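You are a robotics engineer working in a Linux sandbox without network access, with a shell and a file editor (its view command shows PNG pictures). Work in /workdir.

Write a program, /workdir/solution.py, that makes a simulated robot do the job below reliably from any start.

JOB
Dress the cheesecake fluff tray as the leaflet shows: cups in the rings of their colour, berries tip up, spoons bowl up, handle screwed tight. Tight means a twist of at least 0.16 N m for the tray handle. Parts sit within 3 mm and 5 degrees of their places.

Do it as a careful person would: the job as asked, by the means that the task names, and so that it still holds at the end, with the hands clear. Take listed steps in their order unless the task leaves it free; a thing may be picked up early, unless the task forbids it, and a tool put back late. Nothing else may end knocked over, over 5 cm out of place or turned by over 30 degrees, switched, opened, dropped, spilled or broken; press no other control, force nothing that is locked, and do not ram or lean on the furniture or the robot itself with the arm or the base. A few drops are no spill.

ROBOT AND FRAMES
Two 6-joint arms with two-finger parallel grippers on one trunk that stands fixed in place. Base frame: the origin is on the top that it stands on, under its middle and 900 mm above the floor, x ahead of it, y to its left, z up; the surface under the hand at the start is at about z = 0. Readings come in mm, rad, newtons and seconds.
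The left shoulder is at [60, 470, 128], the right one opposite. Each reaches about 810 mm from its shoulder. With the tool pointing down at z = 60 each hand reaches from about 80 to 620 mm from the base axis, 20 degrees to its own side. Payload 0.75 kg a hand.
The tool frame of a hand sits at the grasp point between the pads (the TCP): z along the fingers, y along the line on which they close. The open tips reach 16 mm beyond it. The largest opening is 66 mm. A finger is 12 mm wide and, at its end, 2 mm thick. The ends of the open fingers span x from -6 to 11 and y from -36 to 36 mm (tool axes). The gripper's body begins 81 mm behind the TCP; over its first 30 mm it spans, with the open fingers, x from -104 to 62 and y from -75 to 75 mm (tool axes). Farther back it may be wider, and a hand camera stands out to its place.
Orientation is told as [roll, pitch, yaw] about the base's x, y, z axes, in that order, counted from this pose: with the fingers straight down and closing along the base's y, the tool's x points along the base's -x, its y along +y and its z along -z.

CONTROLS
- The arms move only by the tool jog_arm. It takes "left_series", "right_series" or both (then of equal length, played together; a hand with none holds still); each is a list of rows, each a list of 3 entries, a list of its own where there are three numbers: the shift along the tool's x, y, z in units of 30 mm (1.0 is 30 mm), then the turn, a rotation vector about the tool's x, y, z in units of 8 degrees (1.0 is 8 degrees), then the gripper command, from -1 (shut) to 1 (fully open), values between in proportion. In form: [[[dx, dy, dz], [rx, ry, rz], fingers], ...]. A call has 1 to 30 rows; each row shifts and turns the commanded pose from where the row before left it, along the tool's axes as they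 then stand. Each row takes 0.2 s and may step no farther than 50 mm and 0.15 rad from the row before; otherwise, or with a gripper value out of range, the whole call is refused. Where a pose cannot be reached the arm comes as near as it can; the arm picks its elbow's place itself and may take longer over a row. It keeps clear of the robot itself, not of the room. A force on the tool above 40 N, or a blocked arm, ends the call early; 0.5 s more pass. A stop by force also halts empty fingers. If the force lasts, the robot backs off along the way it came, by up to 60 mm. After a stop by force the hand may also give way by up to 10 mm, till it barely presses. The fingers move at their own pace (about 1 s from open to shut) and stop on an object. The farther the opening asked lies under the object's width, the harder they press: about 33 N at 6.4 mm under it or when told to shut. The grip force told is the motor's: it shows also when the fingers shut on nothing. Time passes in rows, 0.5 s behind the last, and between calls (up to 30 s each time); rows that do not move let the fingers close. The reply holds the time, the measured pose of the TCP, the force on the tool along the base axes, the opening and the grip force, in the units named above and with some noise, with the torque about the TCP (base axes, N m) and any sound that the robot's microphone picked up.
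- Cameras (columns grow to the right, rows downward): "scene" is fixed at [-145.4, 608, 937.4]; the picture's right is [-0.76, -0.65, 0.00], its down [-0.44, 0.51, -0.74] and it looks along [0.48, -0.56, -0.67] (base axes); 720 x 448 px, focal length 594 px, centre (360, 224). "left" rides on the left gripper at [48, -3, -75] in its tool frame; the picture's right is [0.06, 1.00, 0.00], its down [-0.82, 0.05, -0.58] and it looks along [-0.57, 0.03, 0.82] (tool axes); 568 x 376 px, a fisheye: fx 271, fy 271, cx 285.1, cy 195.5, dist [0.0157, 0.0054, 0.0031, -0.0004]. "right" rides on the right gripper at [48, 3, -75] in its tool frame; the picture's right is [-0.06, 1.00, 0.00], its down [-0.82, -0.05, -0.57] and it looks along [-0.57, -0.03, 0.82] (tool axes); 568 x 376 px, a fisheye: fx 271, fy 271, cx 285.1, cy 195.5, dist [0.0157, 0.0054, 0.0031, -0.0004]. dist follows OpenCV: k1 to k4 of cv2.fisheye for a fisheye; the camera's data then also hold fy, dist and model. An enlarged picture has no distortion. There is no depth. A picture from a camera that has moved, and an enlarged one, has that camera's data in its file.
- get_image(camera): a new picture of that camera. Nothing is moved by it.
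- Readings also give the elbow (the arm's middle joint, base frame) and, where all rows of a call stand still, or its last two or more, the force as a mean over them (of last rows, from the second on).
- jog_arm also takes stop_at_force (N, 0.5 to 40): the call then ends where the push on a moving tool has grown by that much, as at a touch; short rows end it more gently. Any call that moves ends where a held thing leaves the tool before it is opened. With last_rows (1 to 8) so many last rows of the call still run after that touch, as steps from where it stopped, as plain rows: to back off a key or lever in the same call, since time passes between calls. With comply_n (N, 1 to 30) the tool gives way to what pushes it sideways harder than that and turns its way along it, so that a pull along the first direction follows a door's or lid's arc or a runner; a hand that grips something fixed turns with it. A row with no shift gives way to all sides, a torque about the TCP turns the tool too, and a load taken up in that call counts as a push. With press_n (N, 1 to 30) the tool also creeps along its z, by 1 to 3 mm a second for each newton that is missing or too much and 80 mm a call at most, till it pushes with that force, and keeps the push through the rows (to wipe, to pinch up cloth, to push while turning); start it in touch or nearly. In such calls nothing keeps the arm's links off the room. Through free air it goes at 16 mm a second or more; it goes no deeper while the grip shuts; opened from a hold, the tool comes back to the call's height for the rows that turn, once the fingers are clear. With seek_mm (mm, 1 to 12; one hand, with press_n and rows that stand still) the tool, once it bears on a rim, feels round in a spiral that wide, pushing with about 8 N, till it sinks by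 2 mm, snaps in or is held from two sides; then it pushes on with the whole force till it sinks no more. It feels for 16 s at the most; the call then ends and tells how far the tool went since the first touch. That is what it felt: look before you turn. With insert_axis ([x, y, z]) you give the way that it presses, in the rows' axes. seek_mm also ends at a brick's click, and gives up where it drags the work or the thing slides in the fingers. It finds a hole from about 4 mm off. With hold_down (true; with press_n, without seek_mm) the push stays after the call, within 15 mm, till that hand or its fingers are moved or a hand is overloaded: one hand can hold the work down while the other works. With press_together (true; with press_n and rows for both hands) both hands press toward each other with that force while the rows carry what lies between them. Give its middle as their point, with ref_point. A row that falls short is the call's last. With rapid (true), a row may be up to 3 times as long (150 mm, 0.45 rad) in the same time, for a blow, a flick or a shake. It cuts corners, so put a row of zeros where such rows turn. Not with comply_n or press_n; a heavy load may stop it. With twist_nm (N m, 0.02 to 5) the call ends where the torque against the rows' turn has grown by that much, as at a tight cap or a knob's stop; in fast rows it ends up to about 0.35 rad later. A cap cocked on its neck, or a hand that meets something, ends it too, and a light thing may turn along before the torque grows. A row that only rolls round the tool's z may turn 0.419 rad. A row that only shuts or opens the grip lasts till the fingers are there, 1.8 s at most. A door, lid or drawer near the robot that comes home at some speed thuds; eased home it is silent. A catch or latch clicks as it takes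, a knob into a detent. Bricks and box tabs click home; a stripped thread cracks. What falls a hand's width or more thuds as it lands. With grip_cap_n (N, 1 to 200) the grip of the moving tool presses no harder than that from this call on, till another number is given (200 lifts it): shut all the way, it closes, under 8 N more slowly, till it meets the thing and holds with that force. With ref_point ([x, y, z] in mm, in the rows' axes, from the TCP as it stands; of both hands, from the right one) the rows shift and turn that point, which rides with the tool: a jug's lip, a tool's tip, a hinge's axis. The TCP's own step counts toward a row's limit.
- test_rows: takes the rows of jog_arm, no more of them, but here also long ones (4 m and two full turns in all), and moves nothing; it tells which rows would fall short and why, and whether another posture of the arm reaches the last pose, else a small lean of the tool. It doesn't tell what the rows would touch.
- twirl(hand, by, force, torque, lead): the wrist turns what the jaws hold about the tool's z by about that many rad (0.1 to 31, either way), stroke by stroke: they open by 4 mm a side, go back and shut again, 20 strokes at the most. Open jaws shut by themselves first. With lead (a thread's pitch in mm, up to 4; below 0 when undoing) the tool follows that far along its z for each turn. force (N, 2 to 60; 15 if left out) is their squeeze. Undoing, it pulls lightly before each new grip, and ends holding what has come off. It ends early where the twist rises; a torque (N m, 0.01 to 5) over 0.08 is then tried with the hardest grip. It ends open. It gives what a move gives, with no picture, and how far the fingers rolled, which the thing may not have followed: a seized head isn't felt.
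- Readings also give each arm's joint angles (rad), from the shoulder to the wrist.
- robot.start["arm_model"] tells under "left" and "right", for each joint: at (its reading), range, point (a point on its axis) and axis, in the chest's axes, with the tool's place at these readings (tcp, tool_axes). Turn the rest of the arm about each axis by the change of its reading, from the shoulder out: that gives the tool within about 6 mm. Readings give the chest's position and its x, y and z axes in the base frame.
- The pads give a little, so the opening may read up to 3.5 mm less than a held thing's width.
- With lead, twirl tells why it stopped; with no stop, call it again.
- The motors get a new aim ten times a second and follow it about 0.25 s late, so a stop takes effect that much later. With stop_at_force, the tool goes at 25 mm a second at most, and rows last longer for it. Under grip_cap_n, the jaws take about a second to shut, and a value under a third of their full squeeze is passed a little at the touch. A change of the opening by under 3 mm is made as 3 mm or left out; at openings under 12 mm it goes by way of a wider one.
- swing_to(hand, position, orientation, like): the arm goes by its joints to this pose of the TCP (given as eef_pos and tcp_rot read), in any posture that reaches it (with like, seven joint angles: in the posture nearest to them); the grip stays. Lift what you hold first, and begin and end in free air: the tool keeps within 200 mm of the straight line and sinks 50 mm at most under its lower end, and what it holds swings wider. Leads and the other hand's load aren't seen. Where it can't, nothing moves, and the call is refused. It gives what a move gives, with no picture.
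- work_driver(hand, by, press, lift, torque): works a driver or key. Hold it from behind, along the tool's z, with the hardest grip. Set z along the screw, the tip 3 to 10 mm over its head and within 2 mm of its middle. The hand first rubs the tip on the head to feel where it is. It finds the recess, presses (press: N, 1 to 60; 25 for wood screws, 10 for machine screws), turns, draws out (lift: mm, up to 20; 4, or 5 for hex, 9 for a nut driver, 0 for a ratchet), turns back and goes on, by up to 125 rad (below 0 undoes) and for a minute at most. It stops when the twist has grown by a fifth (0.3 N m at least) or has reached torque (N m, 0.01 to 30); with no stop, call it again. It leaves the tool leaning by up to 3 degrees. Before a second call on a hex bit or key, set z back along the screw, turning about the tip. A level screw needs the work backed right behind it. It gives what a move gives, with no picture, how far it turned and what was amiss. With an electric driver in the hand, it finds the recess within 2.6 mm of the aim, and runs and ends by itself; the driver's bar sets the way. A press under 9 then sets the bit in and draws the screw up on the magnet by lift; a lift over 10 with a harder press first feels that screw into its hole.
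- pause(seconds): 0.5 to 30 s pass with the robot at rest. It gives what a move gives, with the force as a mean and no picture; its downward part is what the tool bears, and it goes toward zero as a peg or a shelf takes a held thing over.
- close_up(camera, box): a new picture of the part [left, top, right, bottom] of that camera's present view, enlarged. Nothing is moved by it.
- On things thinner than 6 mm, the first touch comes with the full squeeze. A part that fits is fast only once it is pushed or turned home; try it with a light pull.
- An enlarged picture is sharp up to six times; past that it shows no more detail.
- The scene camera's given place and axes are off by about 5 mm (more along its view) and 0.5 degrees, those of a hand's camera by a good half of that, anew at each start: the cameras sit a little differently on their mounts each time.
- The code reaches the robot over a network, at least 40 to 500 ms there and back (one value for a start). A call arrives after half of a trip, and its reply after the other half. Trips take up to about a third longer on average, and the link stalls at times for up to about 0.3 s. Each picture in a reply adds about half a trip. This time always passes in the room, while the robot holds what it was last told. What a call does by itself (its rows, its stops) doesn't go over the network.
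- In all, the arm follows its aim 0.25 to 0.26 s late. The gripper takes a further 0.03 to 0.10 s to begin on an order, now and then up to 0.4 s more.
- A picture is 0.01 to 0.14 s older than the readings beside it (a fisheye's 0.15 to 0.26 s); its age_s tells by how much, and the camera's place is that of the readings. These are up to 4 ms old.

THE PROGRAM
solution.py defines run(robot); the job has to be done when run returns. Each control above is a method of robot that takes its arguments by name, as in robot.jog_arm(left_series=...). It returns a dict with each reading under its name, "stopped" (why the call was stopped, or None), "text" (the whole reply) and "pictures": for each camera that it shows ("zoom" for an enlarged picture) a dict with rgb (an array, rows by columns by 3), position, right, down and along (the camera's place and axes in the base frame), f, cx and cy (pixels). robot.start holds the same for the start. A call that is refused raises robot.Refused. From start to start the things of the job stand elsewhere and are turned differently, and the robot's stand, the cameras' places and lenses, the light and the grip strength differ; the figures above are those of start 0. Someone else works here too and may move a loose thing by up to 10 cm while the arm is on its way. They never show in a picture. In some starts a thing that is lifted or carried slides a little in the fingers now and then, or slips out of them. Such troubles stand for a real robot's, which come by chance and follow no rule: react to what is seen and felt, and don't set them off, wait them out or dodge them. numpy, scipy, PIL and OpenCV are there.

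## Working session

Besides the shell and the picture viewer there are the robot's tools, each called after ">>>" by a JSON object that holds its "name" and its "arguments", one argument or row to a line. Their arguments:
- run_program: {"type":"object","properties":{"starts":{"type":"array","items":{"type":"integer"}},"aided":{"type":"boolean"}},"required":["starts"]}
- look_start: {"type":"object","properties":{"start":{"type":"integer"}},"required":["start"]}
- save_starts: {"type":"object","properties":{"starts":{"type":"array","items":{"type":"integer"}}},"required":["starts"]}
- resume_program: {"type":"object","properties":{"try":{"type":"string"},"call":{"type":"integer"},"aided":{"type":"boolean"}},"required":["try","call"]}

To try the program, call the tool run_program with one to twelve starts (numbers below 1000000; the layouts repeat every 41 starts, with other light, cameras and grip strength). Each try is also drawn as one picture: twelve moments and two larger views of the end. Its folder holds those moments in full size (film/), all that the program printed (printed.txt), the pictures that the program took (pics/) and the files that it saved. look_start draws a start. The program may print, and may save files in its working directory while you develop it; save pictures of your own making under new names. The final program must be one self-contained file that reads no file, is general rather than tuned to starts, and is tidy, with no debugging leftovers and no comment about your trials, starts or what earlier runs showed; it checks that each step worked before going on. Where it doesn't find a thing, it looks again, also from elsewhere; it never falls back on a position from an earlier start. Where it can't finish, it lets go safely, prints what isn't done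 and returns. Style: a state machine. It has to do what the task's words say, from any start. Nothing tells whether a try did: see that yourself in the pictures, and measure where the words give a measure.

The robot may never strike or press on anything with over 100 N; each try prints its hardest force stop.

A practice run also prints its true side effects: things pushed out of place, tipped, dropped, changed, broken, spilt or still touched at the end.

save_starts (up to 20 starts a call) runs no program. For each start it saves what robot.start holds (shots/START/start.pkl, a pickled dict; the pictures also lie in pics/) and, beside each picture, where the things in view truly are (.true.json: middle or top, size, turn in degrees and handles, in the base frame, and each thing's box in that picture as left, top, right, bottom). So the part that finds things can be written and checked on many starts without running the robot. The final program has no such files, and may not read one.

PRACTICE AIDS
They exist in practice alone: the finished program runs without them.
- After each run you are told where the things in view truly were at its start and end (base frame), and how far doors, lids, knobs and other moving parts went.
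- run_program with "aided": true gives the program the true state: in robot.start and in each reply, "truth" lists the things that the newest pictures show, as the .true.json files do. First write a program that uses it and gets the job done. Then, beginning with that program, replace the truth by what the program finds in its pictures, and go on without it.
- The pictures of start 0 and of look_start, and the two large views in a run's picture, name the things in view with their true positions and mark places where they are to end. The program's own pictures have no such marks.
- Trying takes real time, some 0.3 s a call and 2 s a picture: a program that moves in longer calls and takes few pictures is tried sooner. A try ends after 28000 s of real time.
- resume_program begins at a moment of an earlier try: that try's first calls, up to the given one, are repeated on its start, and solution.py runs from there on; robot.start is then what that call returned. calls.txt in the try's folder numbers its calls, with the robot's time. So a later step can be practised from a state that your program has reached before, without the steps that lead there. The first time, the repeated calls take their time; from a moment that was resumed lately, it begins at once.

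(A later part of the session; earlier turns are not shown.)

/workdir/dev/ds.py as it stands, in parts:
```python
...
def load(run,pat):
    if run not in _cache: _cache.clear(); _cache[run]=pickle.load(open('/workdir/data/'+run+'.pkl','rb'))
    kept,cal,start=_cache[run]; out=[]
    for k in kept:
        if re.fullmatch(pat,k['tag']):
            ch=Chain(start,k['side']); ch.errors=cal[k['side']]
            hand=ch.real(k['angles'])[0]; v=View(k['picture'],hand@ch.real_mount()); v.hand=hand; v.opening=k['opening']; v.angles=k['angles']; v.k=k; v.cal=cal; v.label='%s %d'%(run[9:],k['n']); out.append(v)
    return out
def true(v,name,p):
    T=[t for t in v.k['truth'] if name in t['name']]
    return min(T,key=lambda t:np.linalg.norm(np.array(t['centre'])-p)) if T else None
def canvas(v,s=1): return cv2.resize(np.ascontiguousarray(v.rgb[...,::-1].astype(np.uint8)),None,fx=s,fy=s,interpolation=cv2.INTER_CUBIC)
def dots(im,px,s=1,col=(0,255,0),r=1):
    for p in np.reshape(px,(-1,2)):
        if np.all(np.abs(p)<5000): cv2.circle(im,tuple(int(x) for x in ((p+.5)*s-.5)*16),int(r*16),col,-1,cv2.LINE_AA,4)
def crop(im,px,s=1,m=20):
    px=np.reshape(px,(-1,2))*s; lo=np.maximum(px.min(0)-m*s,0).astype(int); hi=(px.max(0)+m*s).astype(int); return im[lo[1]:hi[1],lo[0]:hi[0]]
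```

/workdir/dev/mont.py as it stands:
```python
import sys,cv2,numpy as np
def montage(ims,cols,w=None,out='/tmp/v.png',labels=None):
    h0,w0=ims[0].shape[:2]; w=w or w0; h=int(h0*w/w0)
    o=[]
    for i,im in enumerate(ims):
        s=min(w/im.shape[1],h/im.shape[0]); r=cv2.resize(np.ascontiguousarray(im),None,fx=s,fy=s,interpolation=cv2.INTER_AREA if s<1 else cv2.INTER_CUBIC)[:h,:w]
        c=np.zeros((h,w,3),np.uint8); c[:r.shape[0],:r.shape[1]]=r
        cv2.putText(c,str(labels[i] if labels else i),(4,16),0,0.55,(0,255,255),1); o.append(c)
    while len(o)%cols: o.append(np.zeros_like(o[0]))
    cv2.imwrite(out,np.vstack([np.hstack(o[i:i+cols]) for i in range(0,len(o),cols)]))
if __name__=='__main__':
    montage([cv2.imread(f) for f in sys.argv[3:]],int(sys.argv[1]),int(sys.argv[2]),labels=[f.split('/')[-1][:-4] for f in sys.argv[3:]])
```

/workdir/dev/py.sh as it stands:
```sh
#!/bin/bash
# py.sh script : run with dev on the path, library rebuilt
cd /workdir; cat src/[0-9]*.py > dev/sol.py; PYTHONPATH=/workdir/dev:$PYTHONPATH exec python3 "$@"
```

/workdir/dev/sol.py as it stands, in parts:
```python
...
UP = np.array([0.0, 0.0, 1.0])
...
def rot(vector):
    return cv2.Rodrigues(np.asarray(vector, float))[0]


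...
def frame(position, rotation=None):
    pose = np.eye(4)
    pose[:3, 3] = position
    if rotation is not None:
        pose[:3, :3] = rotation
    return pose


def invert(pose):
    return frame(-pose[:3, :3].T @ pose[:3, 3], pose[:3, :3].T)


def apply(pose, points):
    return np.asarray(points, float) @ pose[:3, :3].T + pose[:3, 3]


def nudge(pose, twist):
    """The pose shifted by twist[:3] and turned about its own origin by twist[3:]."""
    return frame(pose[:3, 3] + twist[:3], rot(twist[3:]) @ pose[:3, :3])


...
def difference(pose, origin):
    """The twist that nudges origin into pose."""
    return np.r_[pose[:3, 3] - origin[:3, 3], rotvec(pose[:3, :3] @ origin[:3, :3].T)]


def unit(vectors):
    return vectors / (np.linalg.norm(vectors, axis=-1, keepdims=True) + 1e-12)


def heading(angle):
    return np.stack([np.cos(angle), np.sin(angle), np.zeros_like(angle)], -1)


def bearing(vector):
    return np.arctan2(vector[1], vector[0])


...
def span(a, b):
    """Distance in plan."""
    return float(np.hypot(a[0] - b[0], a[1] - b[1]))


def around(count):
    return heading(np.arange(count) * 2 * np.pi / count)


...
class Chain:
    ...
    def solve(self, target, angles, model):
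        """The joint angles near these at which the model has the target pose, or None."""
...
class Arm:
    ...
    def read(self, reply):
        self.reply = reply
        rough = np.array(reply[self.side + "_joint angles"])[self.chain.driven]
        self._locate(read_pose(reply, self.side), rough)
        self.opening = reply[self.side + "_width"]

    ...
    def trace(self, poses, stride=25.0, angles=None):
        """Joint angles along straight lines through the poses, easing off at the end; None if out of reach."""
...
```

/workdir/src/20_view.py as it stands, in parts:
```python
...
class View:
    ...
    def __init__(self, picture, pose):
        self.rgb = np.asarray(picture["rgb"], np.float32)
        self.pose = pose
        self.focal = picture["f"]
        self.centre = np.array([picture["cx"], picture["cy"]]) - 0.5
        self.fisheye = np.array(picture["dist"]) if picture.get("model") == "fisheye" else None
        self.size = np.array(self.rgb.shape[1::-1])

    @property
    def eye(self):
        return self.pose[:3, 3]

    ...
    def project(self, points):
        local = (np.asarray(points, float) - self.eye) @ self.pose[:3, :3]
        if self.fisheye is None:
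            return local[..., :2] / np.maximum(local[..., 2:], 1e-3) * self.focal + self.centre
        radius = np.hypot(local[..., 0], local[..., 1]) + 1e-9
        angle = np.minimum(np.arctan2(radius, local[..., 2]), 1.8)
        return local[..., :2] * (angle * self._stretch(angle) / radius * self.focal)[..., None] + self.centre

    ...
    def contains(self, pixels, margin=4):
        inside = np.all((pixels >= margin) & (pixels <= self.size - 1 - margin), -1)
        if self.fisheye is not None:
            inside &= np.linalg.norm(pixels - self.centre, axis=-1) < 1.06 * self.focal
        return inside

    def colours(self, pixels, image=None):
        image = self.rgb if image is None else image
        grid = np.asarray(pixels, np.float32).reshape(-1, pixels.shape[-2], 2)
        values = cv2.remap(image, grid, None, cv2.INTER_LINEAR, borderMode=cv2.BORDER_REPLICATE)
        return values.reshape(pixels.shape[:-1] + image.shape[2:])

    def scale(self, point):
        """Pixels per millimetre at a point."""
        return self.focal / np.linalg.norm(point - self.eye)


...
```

View /tmp/v.png

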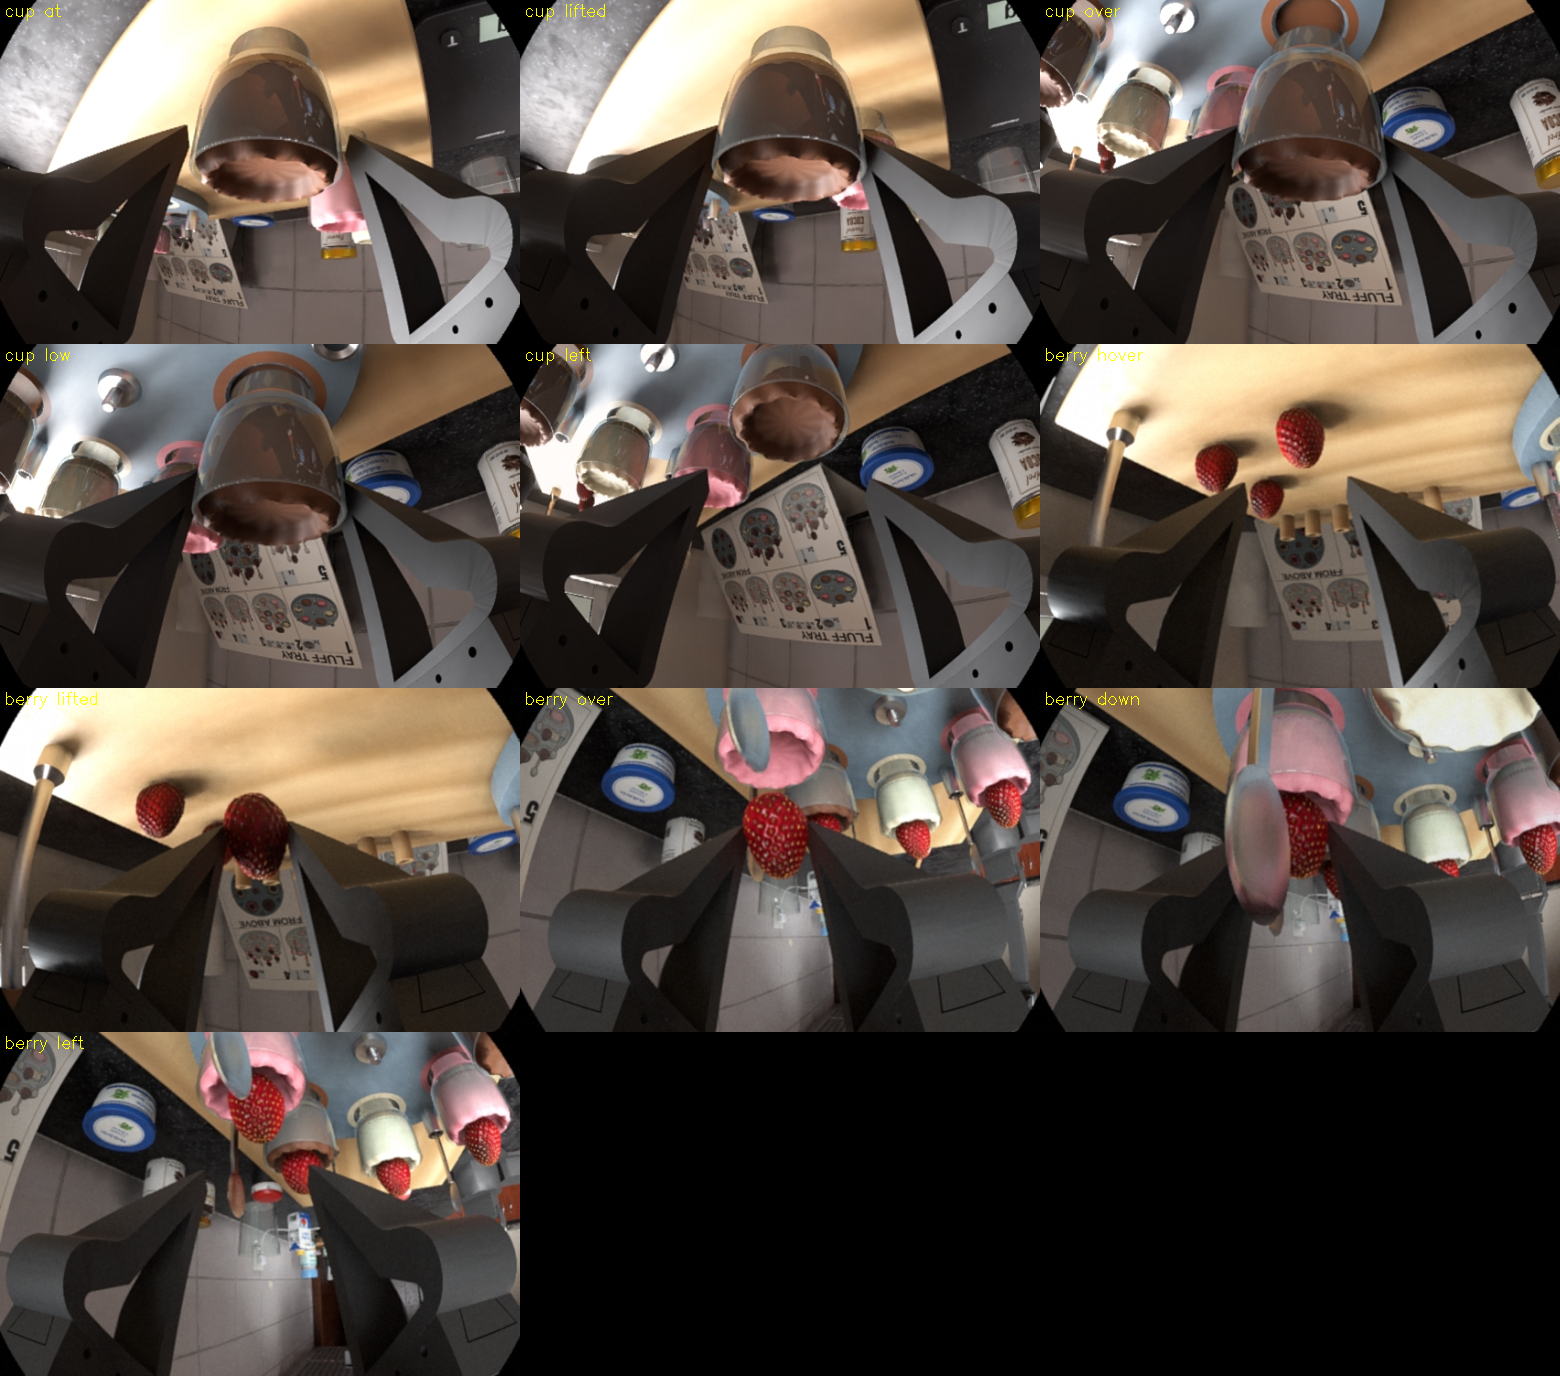

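View /tmp/v2.png

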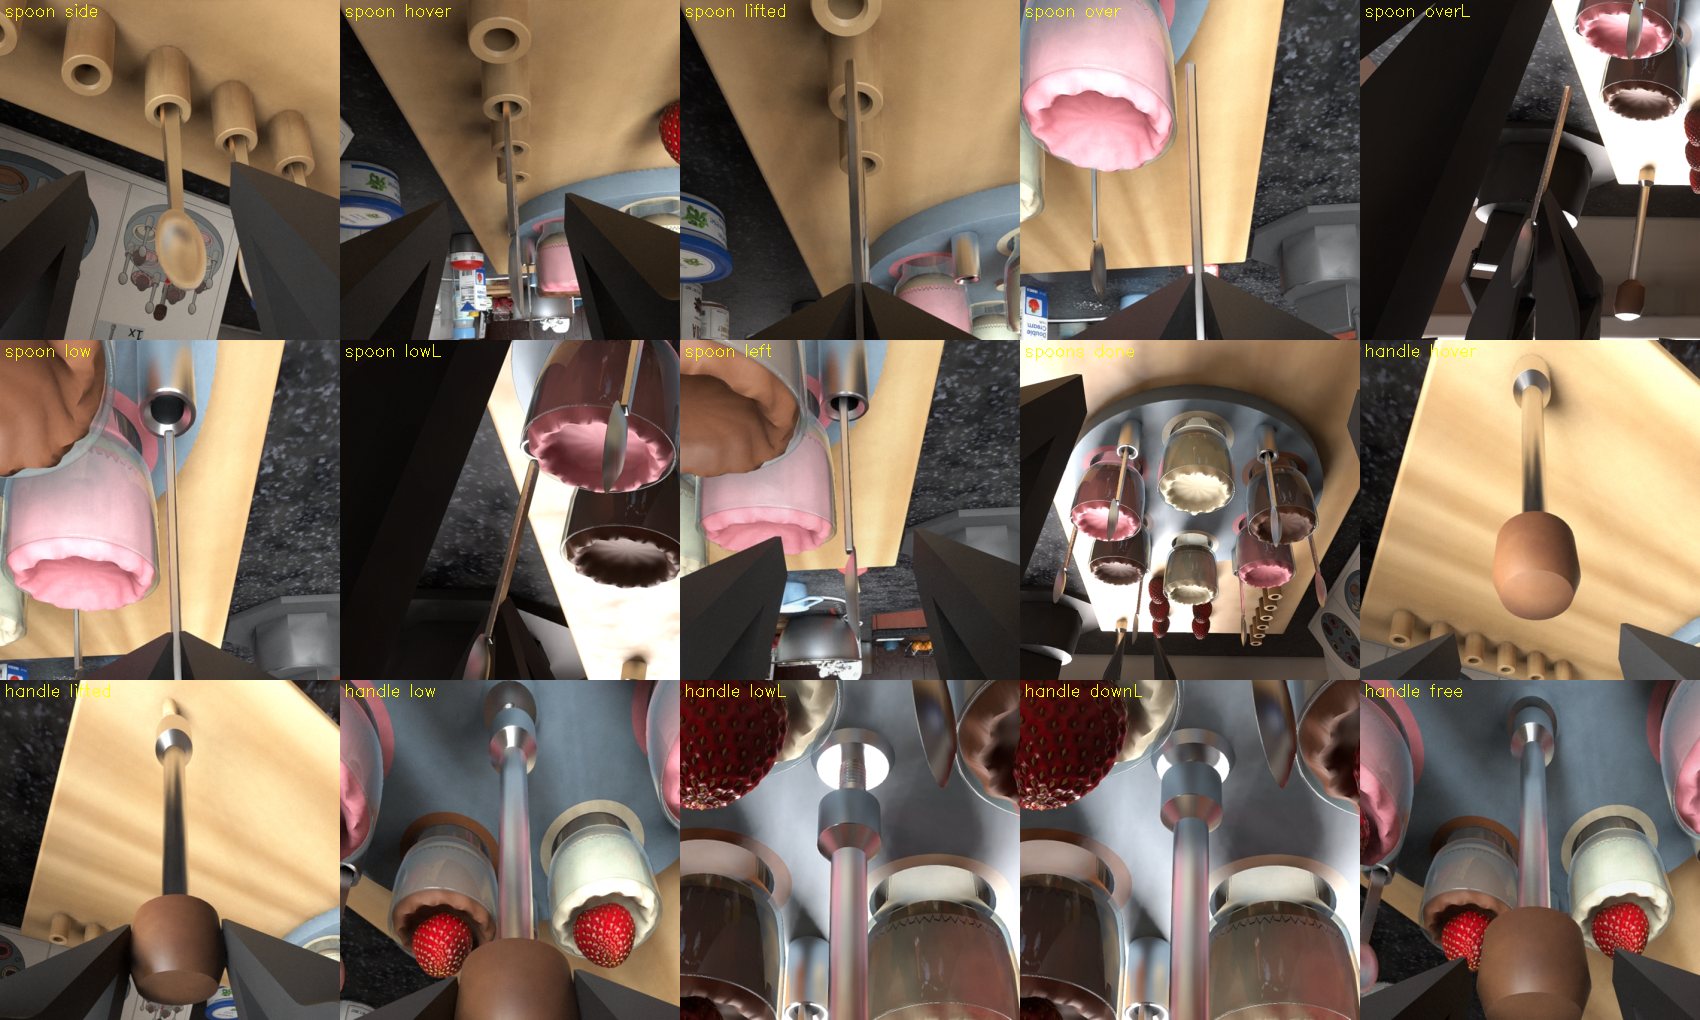

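```bash
cd /workdir && cat > src/45_shapes.py <<'E'
# ---------------------------------------------------------------- things and their outlines

class Shape:
    """A solid lofted about z from (radius, height) levels, with its foot at the origin.

    rings are circles (radius, height) that show as lines. With thickness, the half
    thickness along x at each level, the sections are flat bars instead of discs.
    """

    def __init__(self, levels, rings=(), thickness=None, red=False, facets=36):
        radii, heights = np.array(levels, float).T
        run = np.r_[0, np.cumsum(np.hypot(np.diff(radii), np.diff(heights)))]
        marks = np.unique(np.concatenate([np.linspace(a, b, int((b - a) / 3) + 2) for a, b in zip(run, run[1:])]))
        self.radii, self.heights = np.interp(marks, run, radii), np.interp(marks, run, heights)
        self.radius, self.height, self.red, self.flat = radii.max(), heights.max(), red, thickness is not None
        if self.flat:
            widths = np.c_[np.interp(marks, run, thickness), self.radii, 0 * marks]
            sections = widths[:, None] * [[1, 1, 0], [-1, 1, 0], [-1, -1, 0], [1, -1, 0]]
        else:
            sections = self.radii[:, None, None] * around(facets)
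        self.mesh = sections + self.heights[:, None, None] * UP
        beside = np.roll(self.mesh, -1, 1)
        normals = unit(np.cross(beside[:-1] - self.mesh[1:], beside[1:] - self.mesh[:-1]))
        caps = np.broadcast_to(UP, normals[:1].shape)
        self.normals = np.concatenate([-caps, normals, caps])
        self.rings = np.reshape([radius * around(facets) + height * UP for radius, height in rings], (-1, facets, 3))

    def edges(self, eye):
        """Middles, spans and outward ways of the edges that show from an eye in the shape's frame."""
        mesh, normals = self.mesh, self.normals
        front = np.sum(normals * (eye - np.concatenate([mesh[:1], mesh])), -1) > 0
        level = front[:-1] != front[1:]
        upright = (front != np.roll(front, 1, 1))[1:-1]
        starts = np.vstack([mesh[level], mesh[:-1][upright], self.rings.reshape(-1, 3)])
        ends = np.vstack([np.roll(mesh, -1, 1)[level], mesh[1:][upright], np.roll(self.rings, -1, 1).reshape(-1, 3)])
        outward = np.vstack([(normals[:-1] + normals[1:])[level], (normals + np.roll(normals, 1, 1))[1:-1][upright],
                             self.rings.reshape(-1, 3) * [1, 1, 0]])
        return (starts + ends) / 2, ends - starts, unit(outward)

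    def hides(self, eye, points, slack):
        """Which points lie behind the solid, grown by slack; all in the shape's frame."""
        way = points - eye
        nearest = -(way[:, :2] @ eye[:2]) / (np.sum(way[:, :2] ** 2, 1) + 1e-9)
        shares = np.c_[nearest, (self.heights - eye[2]) / (way[:, 2:] + 1e-9)]
        probes = eye + shares[..., None] * way[:, None]
        radius = np.interp(probes[..., 2], self.heights, self.radii)
        inside = (np.hypot(probes[..., 0], probes[..., 1]) < radius + slack) & (shares > 0)
        inside &= (probes[..., 2] > self.heights[0] - 0.01) & (probes[..., 2] < self.height + 0.01)
        return np.any(inside & ((1 - shares) * np.linalg.norm(way, axis=1)[:, None] > 1.0), 1)


CUP = Shape([(20, 0), (20, 12), (24.6, 20), (27.2, 26), (28, 31), (28, 62), (24, 64), (22, 66)], [(28, 62)], facets=48)
BERRY = Shape([(8, 0), (12.3, 3), (14.5, 9), (14.2, 15), (12.3, 21.5), (9.3, 27), (5.5, 31), (1.5, 33)], red=True)
SPOON = Shape([(2.5, 0), (4, 72), (7, 78), (9.5, 84), (10, 89), (9, 95), (6.5, 100), (2, 103)],
              thickness=[1.25, 1.25, 1.6, 1.8, 1.8, 1.7, 1.4, 0.8])
HANDLE = Shape([(9, 0), (9, 12), (5, 18), (5, 111), (10, 112), (14, 118), (15, 132), (12, 142)],
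               [(9, 12), (12, 142)])
TUBE = Shape([(9, 0), (9, 26)], [(9, 26), (5, 26)], facets=24)
SLEEVE = Shape([(7.9, 0), (7.9, 28)], [(7.9, 28)], facets=24)
RING = Shape([(29, -0.1), (29, 0)], [(22.5, 0)], facets=48)
PLATE = Shape([(120, -10), (120, 0)], [(120, 0)], facets=144)
STUD = Shape([(11, 0), (11, 3), (3.5, 3.1), (3.5, 16)], [(11, 3)], facets=24)


def behind_fingers(view, points):
    """Which points the fingers of the hand that took the picture hide."""
    planes = np.array([[0, 0, 1, 16.5], [-1, 0, 0.4, 8.5], [1, 0, 0.26, 14.7],
                       [0, -1, -0.1, -0.8], [0, 1, 0.48, 10.5], [0, 0, -1, 70]])
    hidden = np.zeros(len(points), bool)
    for side in (-1, 1):
        local = apply(invert(view.hand), np.vstack([view.eye, points])) * [1, side, 1] - [0, view.opening / 2, 0]
        beyond = local @ planes[:, :3].T - planes[:, 3]
        at_eye, at_point = beyond[0], beyond[1:]
        share = at_eye / (at_eye - at_point + 1e-9)
        enter = np.where(at_eye > 0, np.where(at_point > 0, 2, share), 0).max(1)
        hidden |= enter < np.where(at_point > 0, share, 1).min(1)
    return hidden


def redness(rgb):
    return np.log((rgb[..., 0] + 8) / (rgb[..., 1] + 8))


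def red_mask(view):
    """How surely each pixel shows a berry; its seeds are filled in."""
    mask = np.clip((redness(cv2.GaussianBlur(view.rgb, (0, 0), 0.6)) - 0.75) / 0.4, 0, 1)
    size = 2 * int(view.focal / 100) + 1
    return cv2.morphologyEx(mask, cv2.MORPH_CLOSE, cv2.getStructuringElement(cv2.MORPH_ELLIPSE, (size, size)))


def gradients(image):
    return cv2.Sobel(image, cv2.CV_32F, 1, 0) / 8, cv2.Sobel(image, cv2.CV_32F, 0, 1) / 8


def edge_field(view, red, blur=0):
    """The sharp edges of a picture as vectors at twice their angle; with red, the outward ways of red patches."""
    if (red, blur) not in view.fields:
        if blur:
            field = cv2.GaussianBlur(edge_field(view, red), (0, 0), blur) * np.hypot(1, blur)
        elif red:
            field = -3 * np.stack(gradients(cv2.GaussianBlur(red_mask(view), (0, 0), 1.0)), -1)
        else:
            mix = np.float32([[0.33, 1.5, 0], [0.34, -1.5, 1.5], [0.33, 0, -1.5]])
            gx, gy = gradients(cv2.GaussianBlur(np.log(view.rgb + 20) @ mix, (0, 0), 0.9))
            power = np.sum(gx ** 2 + gy ** 2, -1)
            around_it = cv2.GaussianBlur(power, (0, 0), 2.5) + 4 * np.percentile(power, 35) + 1e-6
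            way = unit(np.stack([np.sum(gx ** 2 - gy ** 2, -1), np.sum(2 * gx * gy, -1)], -1))
            field = way * np.clip(power / around_it - 0.7, 0, 1.5)[..., None]
        view.fields[red, blur] = field.astype(np.float32)
    return view.fields[red, blur]


class Outline:
    """The edges that parts (shape, pose) should show in a picture, and how they move with a twist about origin."""

    def __init__(self, view, parts, origin, others=()):
        self.view, self.red = view, parts[0][0].red
        pieces = []
        for shape, pose in parts:
            points, spans, outward = shape.edges(apply(invert(pose), view.eye))
            pieces.append((apply(pose, points), spans @ pose[:3, :3].T, outward @ pose[:3, :3].T))
        points, spans, outward = (np.vstack(column) for column in zip(*pieces))
        pixels = view.project(points)
        spans = view.project(points + spans / 2) - view.project(points - spans / 2)
        lengths = np.linalg.norm(spans, axis=1)
        keep = view.contains(pixels)
        for shape, pose in parts:
            if not shape.flat:
                keep &= ~shape.hides(*(apply(invert(pose), p) for p in (view.eye, points)), -0.6)
        whole = np.sum(lengths[keep | ~view.contains(pixels)])
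        keep &= ~behind_fingers(view, points)
        for shape, pose in others:
            if keep.any() and in_the_way(view.eye, points[keep], pose[:3, 3] + pose[:3, 2] * shape.height / 2,
                                         np.hypot(shape.radius, shape.height / 2)):
                keep &= ~shape.hides(*(apply(invert(pose), p) for p in (view.eye, points)), 0.5)
        self.points, self.pixels, self.lengths = points[keep], pixels[keep], lengths[keep]
        self.shown = self.lengths.sum() / (whole + 1e-9)
        shifts = np.stack([view.project(self.points + 0.1 * axis) - self.pixels for axis in np.eye(3)], -1) * 10
        self.motion = np.concatenate([shifts, np.cross((self.points - origin)[:, None], shifts)], -1)
        normals = unit(spans[keep, ::-1] * [1, -1])
        self.normals = normals * np.sign(np.einsum("nk,nkj,nj->n", normals, shifts, outward[keep]) + 1e-9)[:, None]
        x, y = self.normals.T
        self.probes = self.normals if self.red else np.c_[x ** 2 - y ** 2, 2 * x * y]
        self.across = np.einsum("nk,nkj->nj", self.normals, self.motion)

    def response(self, pixels, blur=0):
        """How well the picture's edges agree with each edge of the outline, put at these pixels."""
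        field = self.view.colours(pixels, edge_field(self.view, self.red, blur))
        return np.einsum("...nk,nk->...n", field, self.probes) * self.view.contains(pixels, 1)

    def nearest_edges(self, reach):
        """For each edge, how far off along its normal the picture shows one, and how strongly."""
        offsets = np.arange(-2 * reach - 1.5, 2 * reach + 1.6, 0.5)
        response = np.maximum(self.response(self.pixels + offsets[:, None, None] * self.normals), 0)
        peak = np.clip((response * np.exp(-0.5 * (offsets / reach) ** 2)[:, None]).argmax(0), 3, len(offsets) - 4)
        window = peak + np.arange(-3, 4)[:, None]
        near = np.take_along_axis(response, window, 0) ** 2
        return np.sum(near * offsets[window], 0) / (near.sum(0) + 1e-9), np.minimum(np.sqrt(near.max(0)) / 0.5, 1)


def in_the_way(eye, points, centre, radius):
    way = points - eye
    share = np.clip(way @ (centre - eye) / np.sum(way ** 2, 1), 0, 1)
    return np.linalg.norm(eye + share[:, None] * way - centre, axis=1).min() < radius


def covariance(shift, turn, axes=np.eye(3)):
    """The covariance of a twist with these standard deviations along and about the given axes."""
    basis = np.kron(np.eye(2), axes) * np.r_[np.broadcast_to(shift, 3), np.broadcast_to(turn, 3)]
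    return basis @ basis.T + 1e-10 * np.eye(6)


class Fit:
    """Where a picture shows rigid parts (shape, pose) that are expected, with some doubt, to stand about pose.

    Holds the pose found, the information on it, the share of the outline that is in view
    (shown) and the share of that which the picture bears out (score).
    """

    TRIALS = 2500

    def __init__(self, view, parts, pose, doubt, others=()):
        self.view, self.expected, self.others = view, pose, others
        self.parts = [(shape, invert(pose) @ place) for shape, place in parts]
        self.stiffness = np.linalg.inv(doubt)
        self.pose, self.information, self.score, self.shown = pose, np.zeros((6, 6)), 0.0, 0.0
        self.grain = max(1.0, view.scale(pose[:3, 3]) / 4)
        outline = self.outline()
        if len(outline.points) >= 12:
            self.pose = nudge(pose, self._search(outline, doubt))
            self._refine()

    def outline(self):
        return Outline(self.view, [(shape, self.pose @ place) for shape, place in self.parts],
                       self.pose[:3, 3], self.others)

    def _search(self, outline, doubt):
        """The best of many twists, tried ever closer round the best so far on an ever sharper picture."""
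        random = np.random.default_rng(0)
        weights = outline.lengths / outline.lengths.sum()
        effect = (outline.across.T * weights) @ outline.across
        blur = int(np.clip(np.sqrt(np.trace(effect @ doubt)) / 4, 1, 8))
        twists, scatter = np.zeros((1, 6)), 1.6 * doubt
        for blur in (blur, (blur + 1) // 2, (blur + 3) // 4, 1):
            steps = random.normal(size=(self.TRIALS, 6)) @ np.linalg.cholesky(scatter).T
            twists = np.vstack([twists, twists[np.arange(self.TRIALS) % len(twists)] + steps])
            moved = (twists @ outline.motion.reshape(-1, 6).T).reshape(len(twists), -1, 2) + outline.pixels
            merit = np.minimum(outline.response(moved, blur), 1.0) @ weights
            merit = merit - 0.006 * np.sum(twists @ self.stiffness * twists, 1)
            twists = twists[np.argsort(-merit)[:40]]
            scatter = np.linalg.inv(4 * self.stiffness + effect / (0.7 * blur) ** 2)
        return twists[0]

    def _refine(self):
        for reach in np.array([2.5, 2.0, 1.5, 1.5]) * self.grain:
            outline = self.outline()
            if len(outline.points) < 12:
                self.score = 0.0
                return
            offsets, strength = outline.nearest_edges(reach)
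            weights = strength * np.minimum(outline.lengths / 12, 1)
            twist, drift = np.zeros(6), difference(self.pose, self.expected)
            for _ in range(5):
                misfit = offsets - outline.across @ twist
                weighted = outline.across.T * weights / (0.6 * self.grain ** 2 + misfit ** 2)
                self.information = weighted @ outline.across
                twist = np.linalg.solve(self.information + self.stiffness, weighted @ offsets - self.stiffness @ drift)
            self.pose = nudge(self.pose, twist)
            borne_out = strength * np.exp(-0.5 * (misfit / (1.2 * self.grain)) ** 2)
            self.score, self.shown = float(borne_out @ outline.lengths / outline.lengths.sum()), outline.shown


E
python3 - <<'E'
import re
p='/workdir/src/20_view.py'; s=open(p).read()
s=s.replace("        self.size = np.array(self.rgb.shape[1::-1])\n","        self.size = np.array(self.rgb.shape[1::-1])\n        self.fields = {}\n")
open(p,'w').write(s)
E
cat > dev/ft.py <<'E'
from ds import *
def draw(v,fit,s=2,m=25,start=None):
    o=fit.outline(); im=canvas(v,s)
    if len(o.points)<3: return im
    off,st=o.nearest_edges(1.5*fit.grain); good=(st>.5)&(np.abs(off)<1.3*fit.grain)
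    dots(im,o.pixels[good],s,(0,255,0),1); dots(im,o.pixels[~good],s,(255,0,255),1)
    return crop(im,o.pixels,s,m)
E
cat > /tmp/a.py <<'E'
from ft import *
out=[];lab=[]
for run in ('019_start8','019_start9'):
  for t in ['cup hover','cup at','cup left']:
    for v in load(run,t):
        p=frame(v.k['at']); t0=time.time()
        f=Fit(v,[(CUP,p)],p,covariance([4,4,2],[.02,.02,0]))
        print(t,v.k['n'],'%.2f %.2f'%(f.score,f.shown),difference(f.pose,p)*[1,1,1,57,57,57],'%.2fs'%(time.time()-t0))
        if run[-1]=='8': out.append(draw(v,f,3,8)); lab.append('%s %.2f'%(t,f.score))
montage([cv2.resize(o,(400,int(400*o.shape[0]/o.shape[1]))) for o in out[0:4]+out[6:10]+out[12:16]],4,400,labels=lab[0:4]+lab[6:10]+lab[12:16])
E
bash dev/py.sh /tmp/a.py
```

```text
cup hover 57 0.69 1.00 [-0.6  0.7  0.5  0.3  0.1 -0. ] 0.16s
cup hover 75 0.77 1.00 [-1.   0.5  1.8  0.5  1.1  0. ] 0.16s
cup hover 92 0.74 1.00 [ 6.8 -5.4 -5.  -0.8 -1.5 -0. ] 0.16s
cup hover 109 0.65 1.00 [ 0.9 -2.4 -4.5  0.1  1.4 -0. ] 0.15s
cup hover 126 0.71 1.00 [ 7.1 -4.2 -5.  -0.8 -1.5 -0. ] 0.16s
cup hover 144 0.66 1.00 [-0.7 -0.5  0.7 -0.5  1.2 -0. ] 0.16s
cup at 61 0.59 1.00 [-0.1  0.2 -1.   2.3  0.4 -0. ] 0.14s
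cup at 79 0.65 1.00 [-0.7  0.4  1.7  0.7  1.1  0. ] 0.14s
cup at 96 0.67 1.00 [-1.   0.7  1.3  0.7  1.   0. ] 0.15s
cup at 113 0.59 1.00 [ 4.  -2.7 -2.4  0.5 -0.1  0. ] 0.16s
cup at 130 0.70 1.00 [-1.3  0.2  0.9  0.9  0.9 -0. ] 0.15s
cup at 148 0.67 1.00 [-1.4 -0.2  1.9  0.5  0.9  0. ] 0.16s
cup left 73 0.59 0.81 [ 3.6 -2.7 -1.9  0.5 -1.5 -0. ] 0.13s
cup left 90 0.67 0.83 [ 4.5 -1.9 -1.9  1.7 -1.8 -0. ] 0.13s
cup left 107 0.67 0.80 [ 3.7  0.1 -1.   1.9 -1.2 -0. ] 0.13s
cup left 124 0.67 0.83 [ 5.  -0.5 -1.4  1.8 -1.7 -0. ] 0.13s
cup left 142 0.68 0.85 [ 4.2 -3.5 -2.6  0.9 -2.  -0. ] 0.14s
cup left 162 0.65 0.81 [ 3.9 -1.8 -1.6 -0.8 -1.8 -0. ] 0.14s
cup hover 57 0.58 1.00 [-0.6 -0.1  0.7  0.1  0.4  0. ] 0.17s
cup hover 75 0.71 1.00 [-1.1  1.7  1.8  0.9  1.   0. ] 0.15s
cup hover 95 0.70 1.00 [ 5.3 -5.  -4.4 -0.9 -1.1 -0. ] 0.15s
cup hover 113 0.67 1.00 [ 0.6 -3.3 -2.7  0.2  0.9  0. ] 0.15s
cup hover 129 0.69 1.00 [ 5.9 -3.7 -4.7 -0.7 -1.1 -0. ] 0.15s
cup hover 146 0.64 1.00 [-0.8  0.8  0.7 -0.1  1.2  0. ] 0.15s
cup at 61 0.55 1.00 [ 1.8 -4.1 -0.8  0.3  0.1  0. ] 0.14s
cup at 82 0.64 1.00 [-1.3  1.4  1.6  1.1  1.  -0. ] 0.14s
cup at 99 0.61 1.00 [ 3.2 -2.9 -0.7  0.5 -0.5  0. ] 0.13s
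cup at 116 0.59 1.00 [ 3.5 -3.4 -1.   0.4 -0.5  0. ] 0.13s
cup at 132 0.63 1.00 [ 4.1 -1.8 -0.   0.3 -1.  -0. ] 0.13s
cup at 149 0.63 1.00 [-2.   1.4  1.4  1.4  0.8  0. ] 0.14s
cup left 73 0.50 0.82 [ 3.  -4.6 -1.2 -1.5 -0.7  0. ] 0.12s
cup left 93 0.63 0.79 [ 1.1 -5.2 -3.1  0.2  0.4  0. ] 0.11s
cup left 111 0.61 0.79 [ 3.7 -0.1 -0.9  1.4 -1.5 -0. ] 0.12s
cup left 127 0.65 0.80 [ 4.5  0.3 -0.7  1.9 -1.4 -0. ] 0.14s
cup left 144 0.63 0.81 [ 2.8 -1.7 -1.5  0.9 -0.8 -0. ] 0.12s
cup left 161 0.64 0.79 [ 0.9 -0.4 -0.6 -0.9  0.7 -0. ] 0.13s
```

View /tmp/v.png

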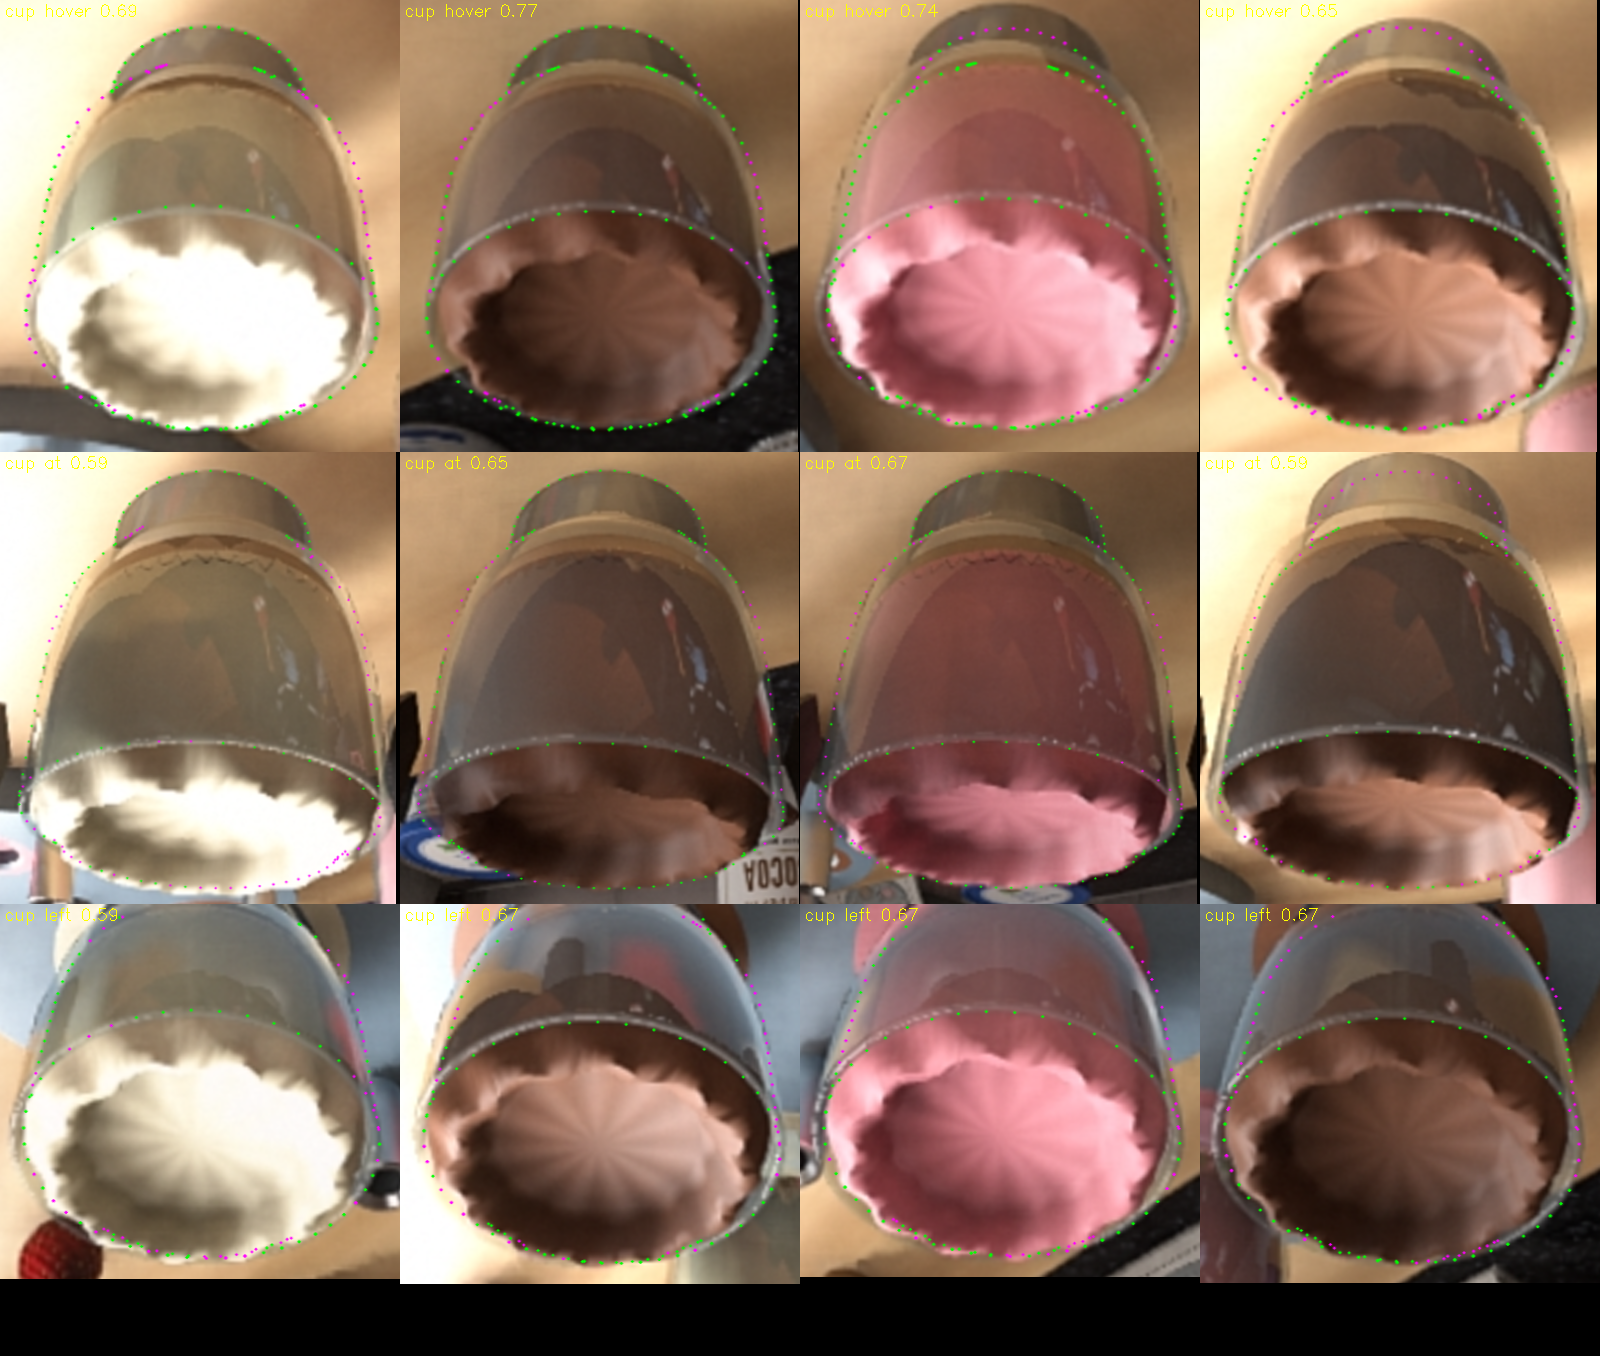

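```bash
cd /workdir && cat > dev/rz.py <<'E'
from ft import *
def rzmap(items,rs,zs,red=False):
    """items: (view, pose). returns maps for silhouettes, near arcs, side arcs, far arcs"""
    M=np.zeros((4,len(zs),len(rs))); C=np.zeros_like(M)+1e-9
    R,Z=np.meshgrid(rs,zs)
    for v,pose in items:
        e=apply(invert(pose),v.eye); a=bearing(e); d=np.hypot(*e[:2]); F=edge_field(v,red)
        def add(k,th,tang):
            p=np.stack([R*np.cos(th),R*np.sin(th),Z],-1); P=apply(pose,p); px=v.project(P); t=unit(v.project(apply(pose,p+.1*tang))-px)
            x,y=t[...,1],-t[...,0]; f=v.colours(px,F); ok=v.contains(px)&~behind_fingers(v,P.reshape(-1,3)).reshape(R.shape)
            r=np.abs(f[...,0]*x+f[...,1]*y) if red else f[...,0]*(x*x-y*y)+f[...,1]*2*x*y
            M[k]+=r*ok; C[k]+=ok
        for s in (-1,1):
            add(0,a+s*np.arccos(np.clip(R/d,-1,1)),UP)
            for k,ths in ((1,(8,24,40)),(2,(70,90,110)),(3,(140,156,172))):
                for th in ths: th=a+s*np.radians(th)+0*R; add(k,th,heading(th+np.pi/2))
    return M/C
def show(M,rs,zs,s=10,out='/tmp/v.png'):
    ims=[]
    for m in M:
        k=s*(rs[1]-rs[0]); im=cv2.applyColorMap(cv2.resize(np.clip(m[::-1]*255/0.9,0,255).astype(np.uint8),None,fx=k,fy=s*(zs[1]-zs[0]),interpolation=cv2.INTER_CUBIC),cv2.COLORMAP_INFERNO)
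        for r in range(int(np.ceil(rs[0]/2)*2),int(rs[-1])+1,2): x=int((r-rs[0])*s+k/2); cv2.line(im,(x,0),(x,6),(255,255,255)); cv2.line(im,(x,im.shape[0]-6),(x,im.shape[0]),(255,255,255)); (r%4==0) and cv2.putText(im,str(r),(x-8,20),0,.4,(255,255,255))
        for z in range(int(np.ceil(zs[0]/5)*5),int(zs[-1])+1,5): y=int((zs[-1]-z)*s+s*(zs[1]-zs[0])/2); cv2.line(im,(0,y),(6,y),(255,255,255)); cv2.putText(im,str(z),(8,y+4),0,.4,(255,255,255))
        ims.append(im)
    cv2.imwrite(out,np.hstack(ims))
E
cat > /tmp/a.py <<'E'
from rz import *
items=[]
for run in ('019_start8','019_start9','019_start2'):
  for v in load(run,'cup hover|cup at|cup left'):
    p=frame(v.k['at']); t=true(v,'cup',v.k['at']+UP*33)
    if t and span(t['centre'],v.k['at'])<1.5: items.append((v,p))
rs=np.arange(14,33,.25); zs=np.arange(-4,72,.25)
show(rzmap(items,rs,zs),rs,zs,13)
E
bash dev/py.sh /tmp/a.py
```

```text
(no output)
```

View /tmp/v.png

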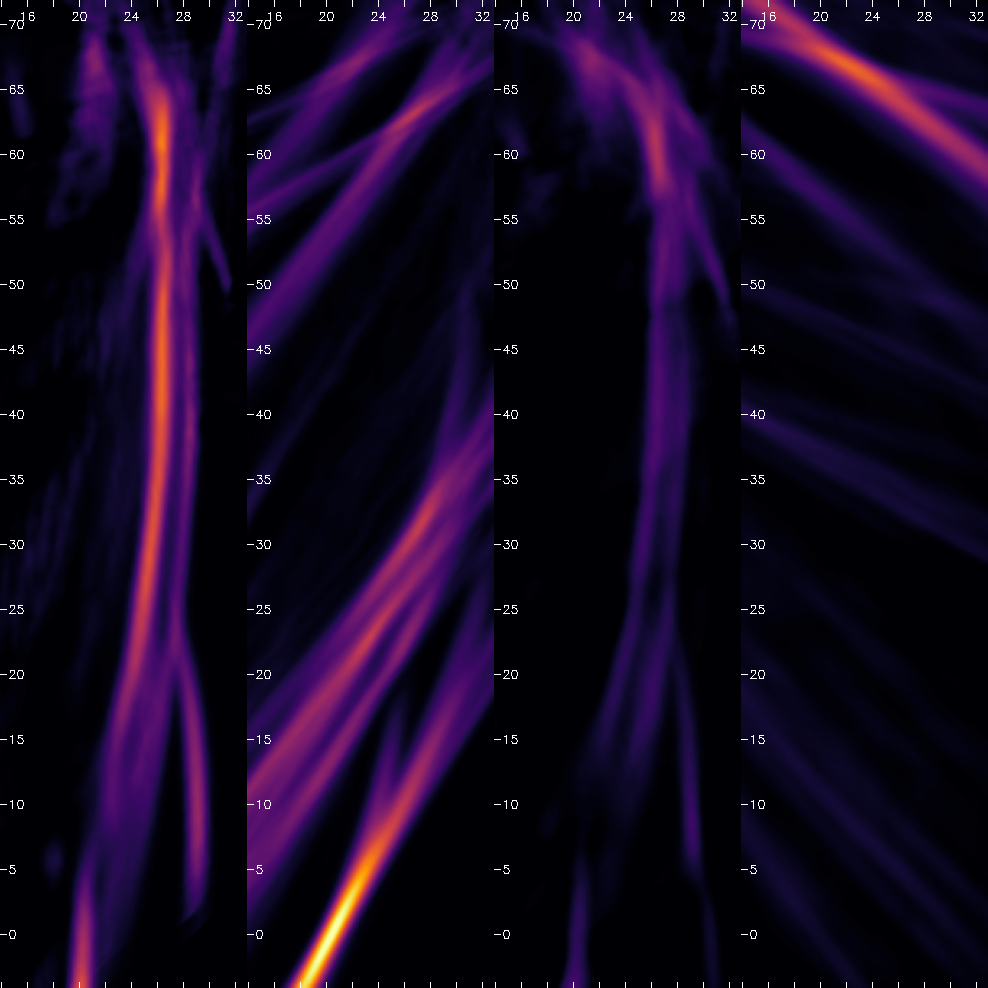

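```bash
cd /workdir && python3 - <<'E'
p='/workdir/src/45_shapes.py'; s=open(p).read()
s=s.replace('''    rings are circles (radius, height) that show as lines. With thickness, the half
    thickness along x at each level, the sections are flat bars instead of discs.
''','''    rings are circles (radius, height) that show as lines, and glass is a clear shape round it.
    With thickness, the half thickness along x at each level, the sections are flat bars.
''')
s=s.replace("def __init__(self, levels, rings=(), thickness=None, red=False, facets=36):","def __init__(self, levels, rings=(), thickness=None, glass=None, red=False, facets=36):")
s=s.replace("        if self.flat:\n            widths","        self.glass = glass\n        if self.flat:\n            widths")
s=s.replace("        return (starts + ends) / 2, ends - starts, unit(outward)\n","""        own = (starts + ends) / 2, ends - starts, unit(outward)
        return [np.vstack(pair) for pair in zip(own, self.glass.edges(eye))] if self.glass else own
""")
s=s.replace("CUP = Shape([(20, 0), (20, 12), (24.6, 20), (27.2, 26), (28, 31), (28, 62), (24, 64), (22, 66)], [(28, 62)], facets=48)",
"""CUP = Shape([(20.2, 0), (20.2, 14), (22.6, 19), (24.7, 26), (25.8, 32), (26.3, 38), (26.3, 62.5), (22.5, 66.6)],
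            [(26.6, 62.5)], glass=Shape([(24.5, 18), (27.2, 27), (28.2, 36), (28.2, 62)]))""")
open(p,'w').write(s)
E
cat > /tmp/a.py <<'E'
from ft import *
out=[];lab=[]
for run in ('019_start8','019_start9'):
  for t in ['cup hover','cup at','cup left']:
    E=[]
    for v in load(run,t):
        p=frame(v.k['at']); t0=time.time()
        f=Fit(v,[(CUP,p)],p,covariance([4,4,2],[.01,.01,0]))
        d=difference(f.pose,p); a=bearing(p[:3,3]-v.eye); d[:3]=rot(-UP*a)@d[:3]
        E.append('%.2f %s'%(f.score,d[:3]))
        if run[-1]=='9': out.append(draw(v,f,3,8)); lab.append('%s %.2f'%(t,f.score))
    print(t,' '.join(E))
montage([cv2.resize(o,(400,int(400*o.shape[0]/o.shape[1]))) for o in out[0:4]+out[6:10]],4,400,labels=lab[0:4]+lab[6:10]+lab[12:16])
E
bash dev/py.sh /tmp/a.py
```

```text
cup hover 0.64 [ 0.4 -0.1 -0.9] 0.67 [0.6 0.3 0.8] 0.66 [ 0.9  0.1 -1.2] 0.64 [-0.1  0.3 -3.4] 0.66 [ 0.5 -0.5 -1.8] 0.52 [ 0.  -0.5  0.4]
cup at 0.62 [-0.1  0.2 -0.3] 0.63 [ 0.5 -0.   0.5] 0.64 [-0.1 -0.1  0.2] 0.62 [-0.5 -0.1 -1.1] 0.69 [-0.1 -0.4 -0.1] 0.63 [-0.  -0.7  0.7]
cup left 0.61 [ 2.5 -0.8 -1.5] 0.58 [ 1.4  0.8 -0.7] 0.61 [ 0.3  0.4 -0.3] 0.59 [0.9 0.9 0.1] 0.65 [ 1.6 -0.4 -0.4] 0.56 [0.6 0.2 0. ]
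cup hover 0.54 [ 0.3 -0.6 -0.1] 0.60 [-0.5  0.9  0.7] 0.61 [-0.3  0.2 -0.8] 0.62 [ 0.1 -0.6 -1.5] 0.66 [-0.6  0.2 -1.1] 0.53 [-1.1  0.7  0.8]
cup at 0.62 [-0.5 -0.6  0.5] 0.58 [-0.7  0.5  0.4] 0.59 [-0.8 -0.3  0.5] 0.65 [-0.9 -0.6  0. ] 0.66 [-1.2  0.1  0.7] 0.59 [-1.4  0.4  0.5]
cup left 0.49 [ 1.8 -0.3  0.1] 0.60 [ 1.7 -0.  -1. ] 0.59 [ 0.4  0.6 -0.5] 0.56 [ 1.   1.5 -0.4] 0.61 [ 0.7  0.6 -0.3] 0.52 [-0.3  0.8 -0. ]
```

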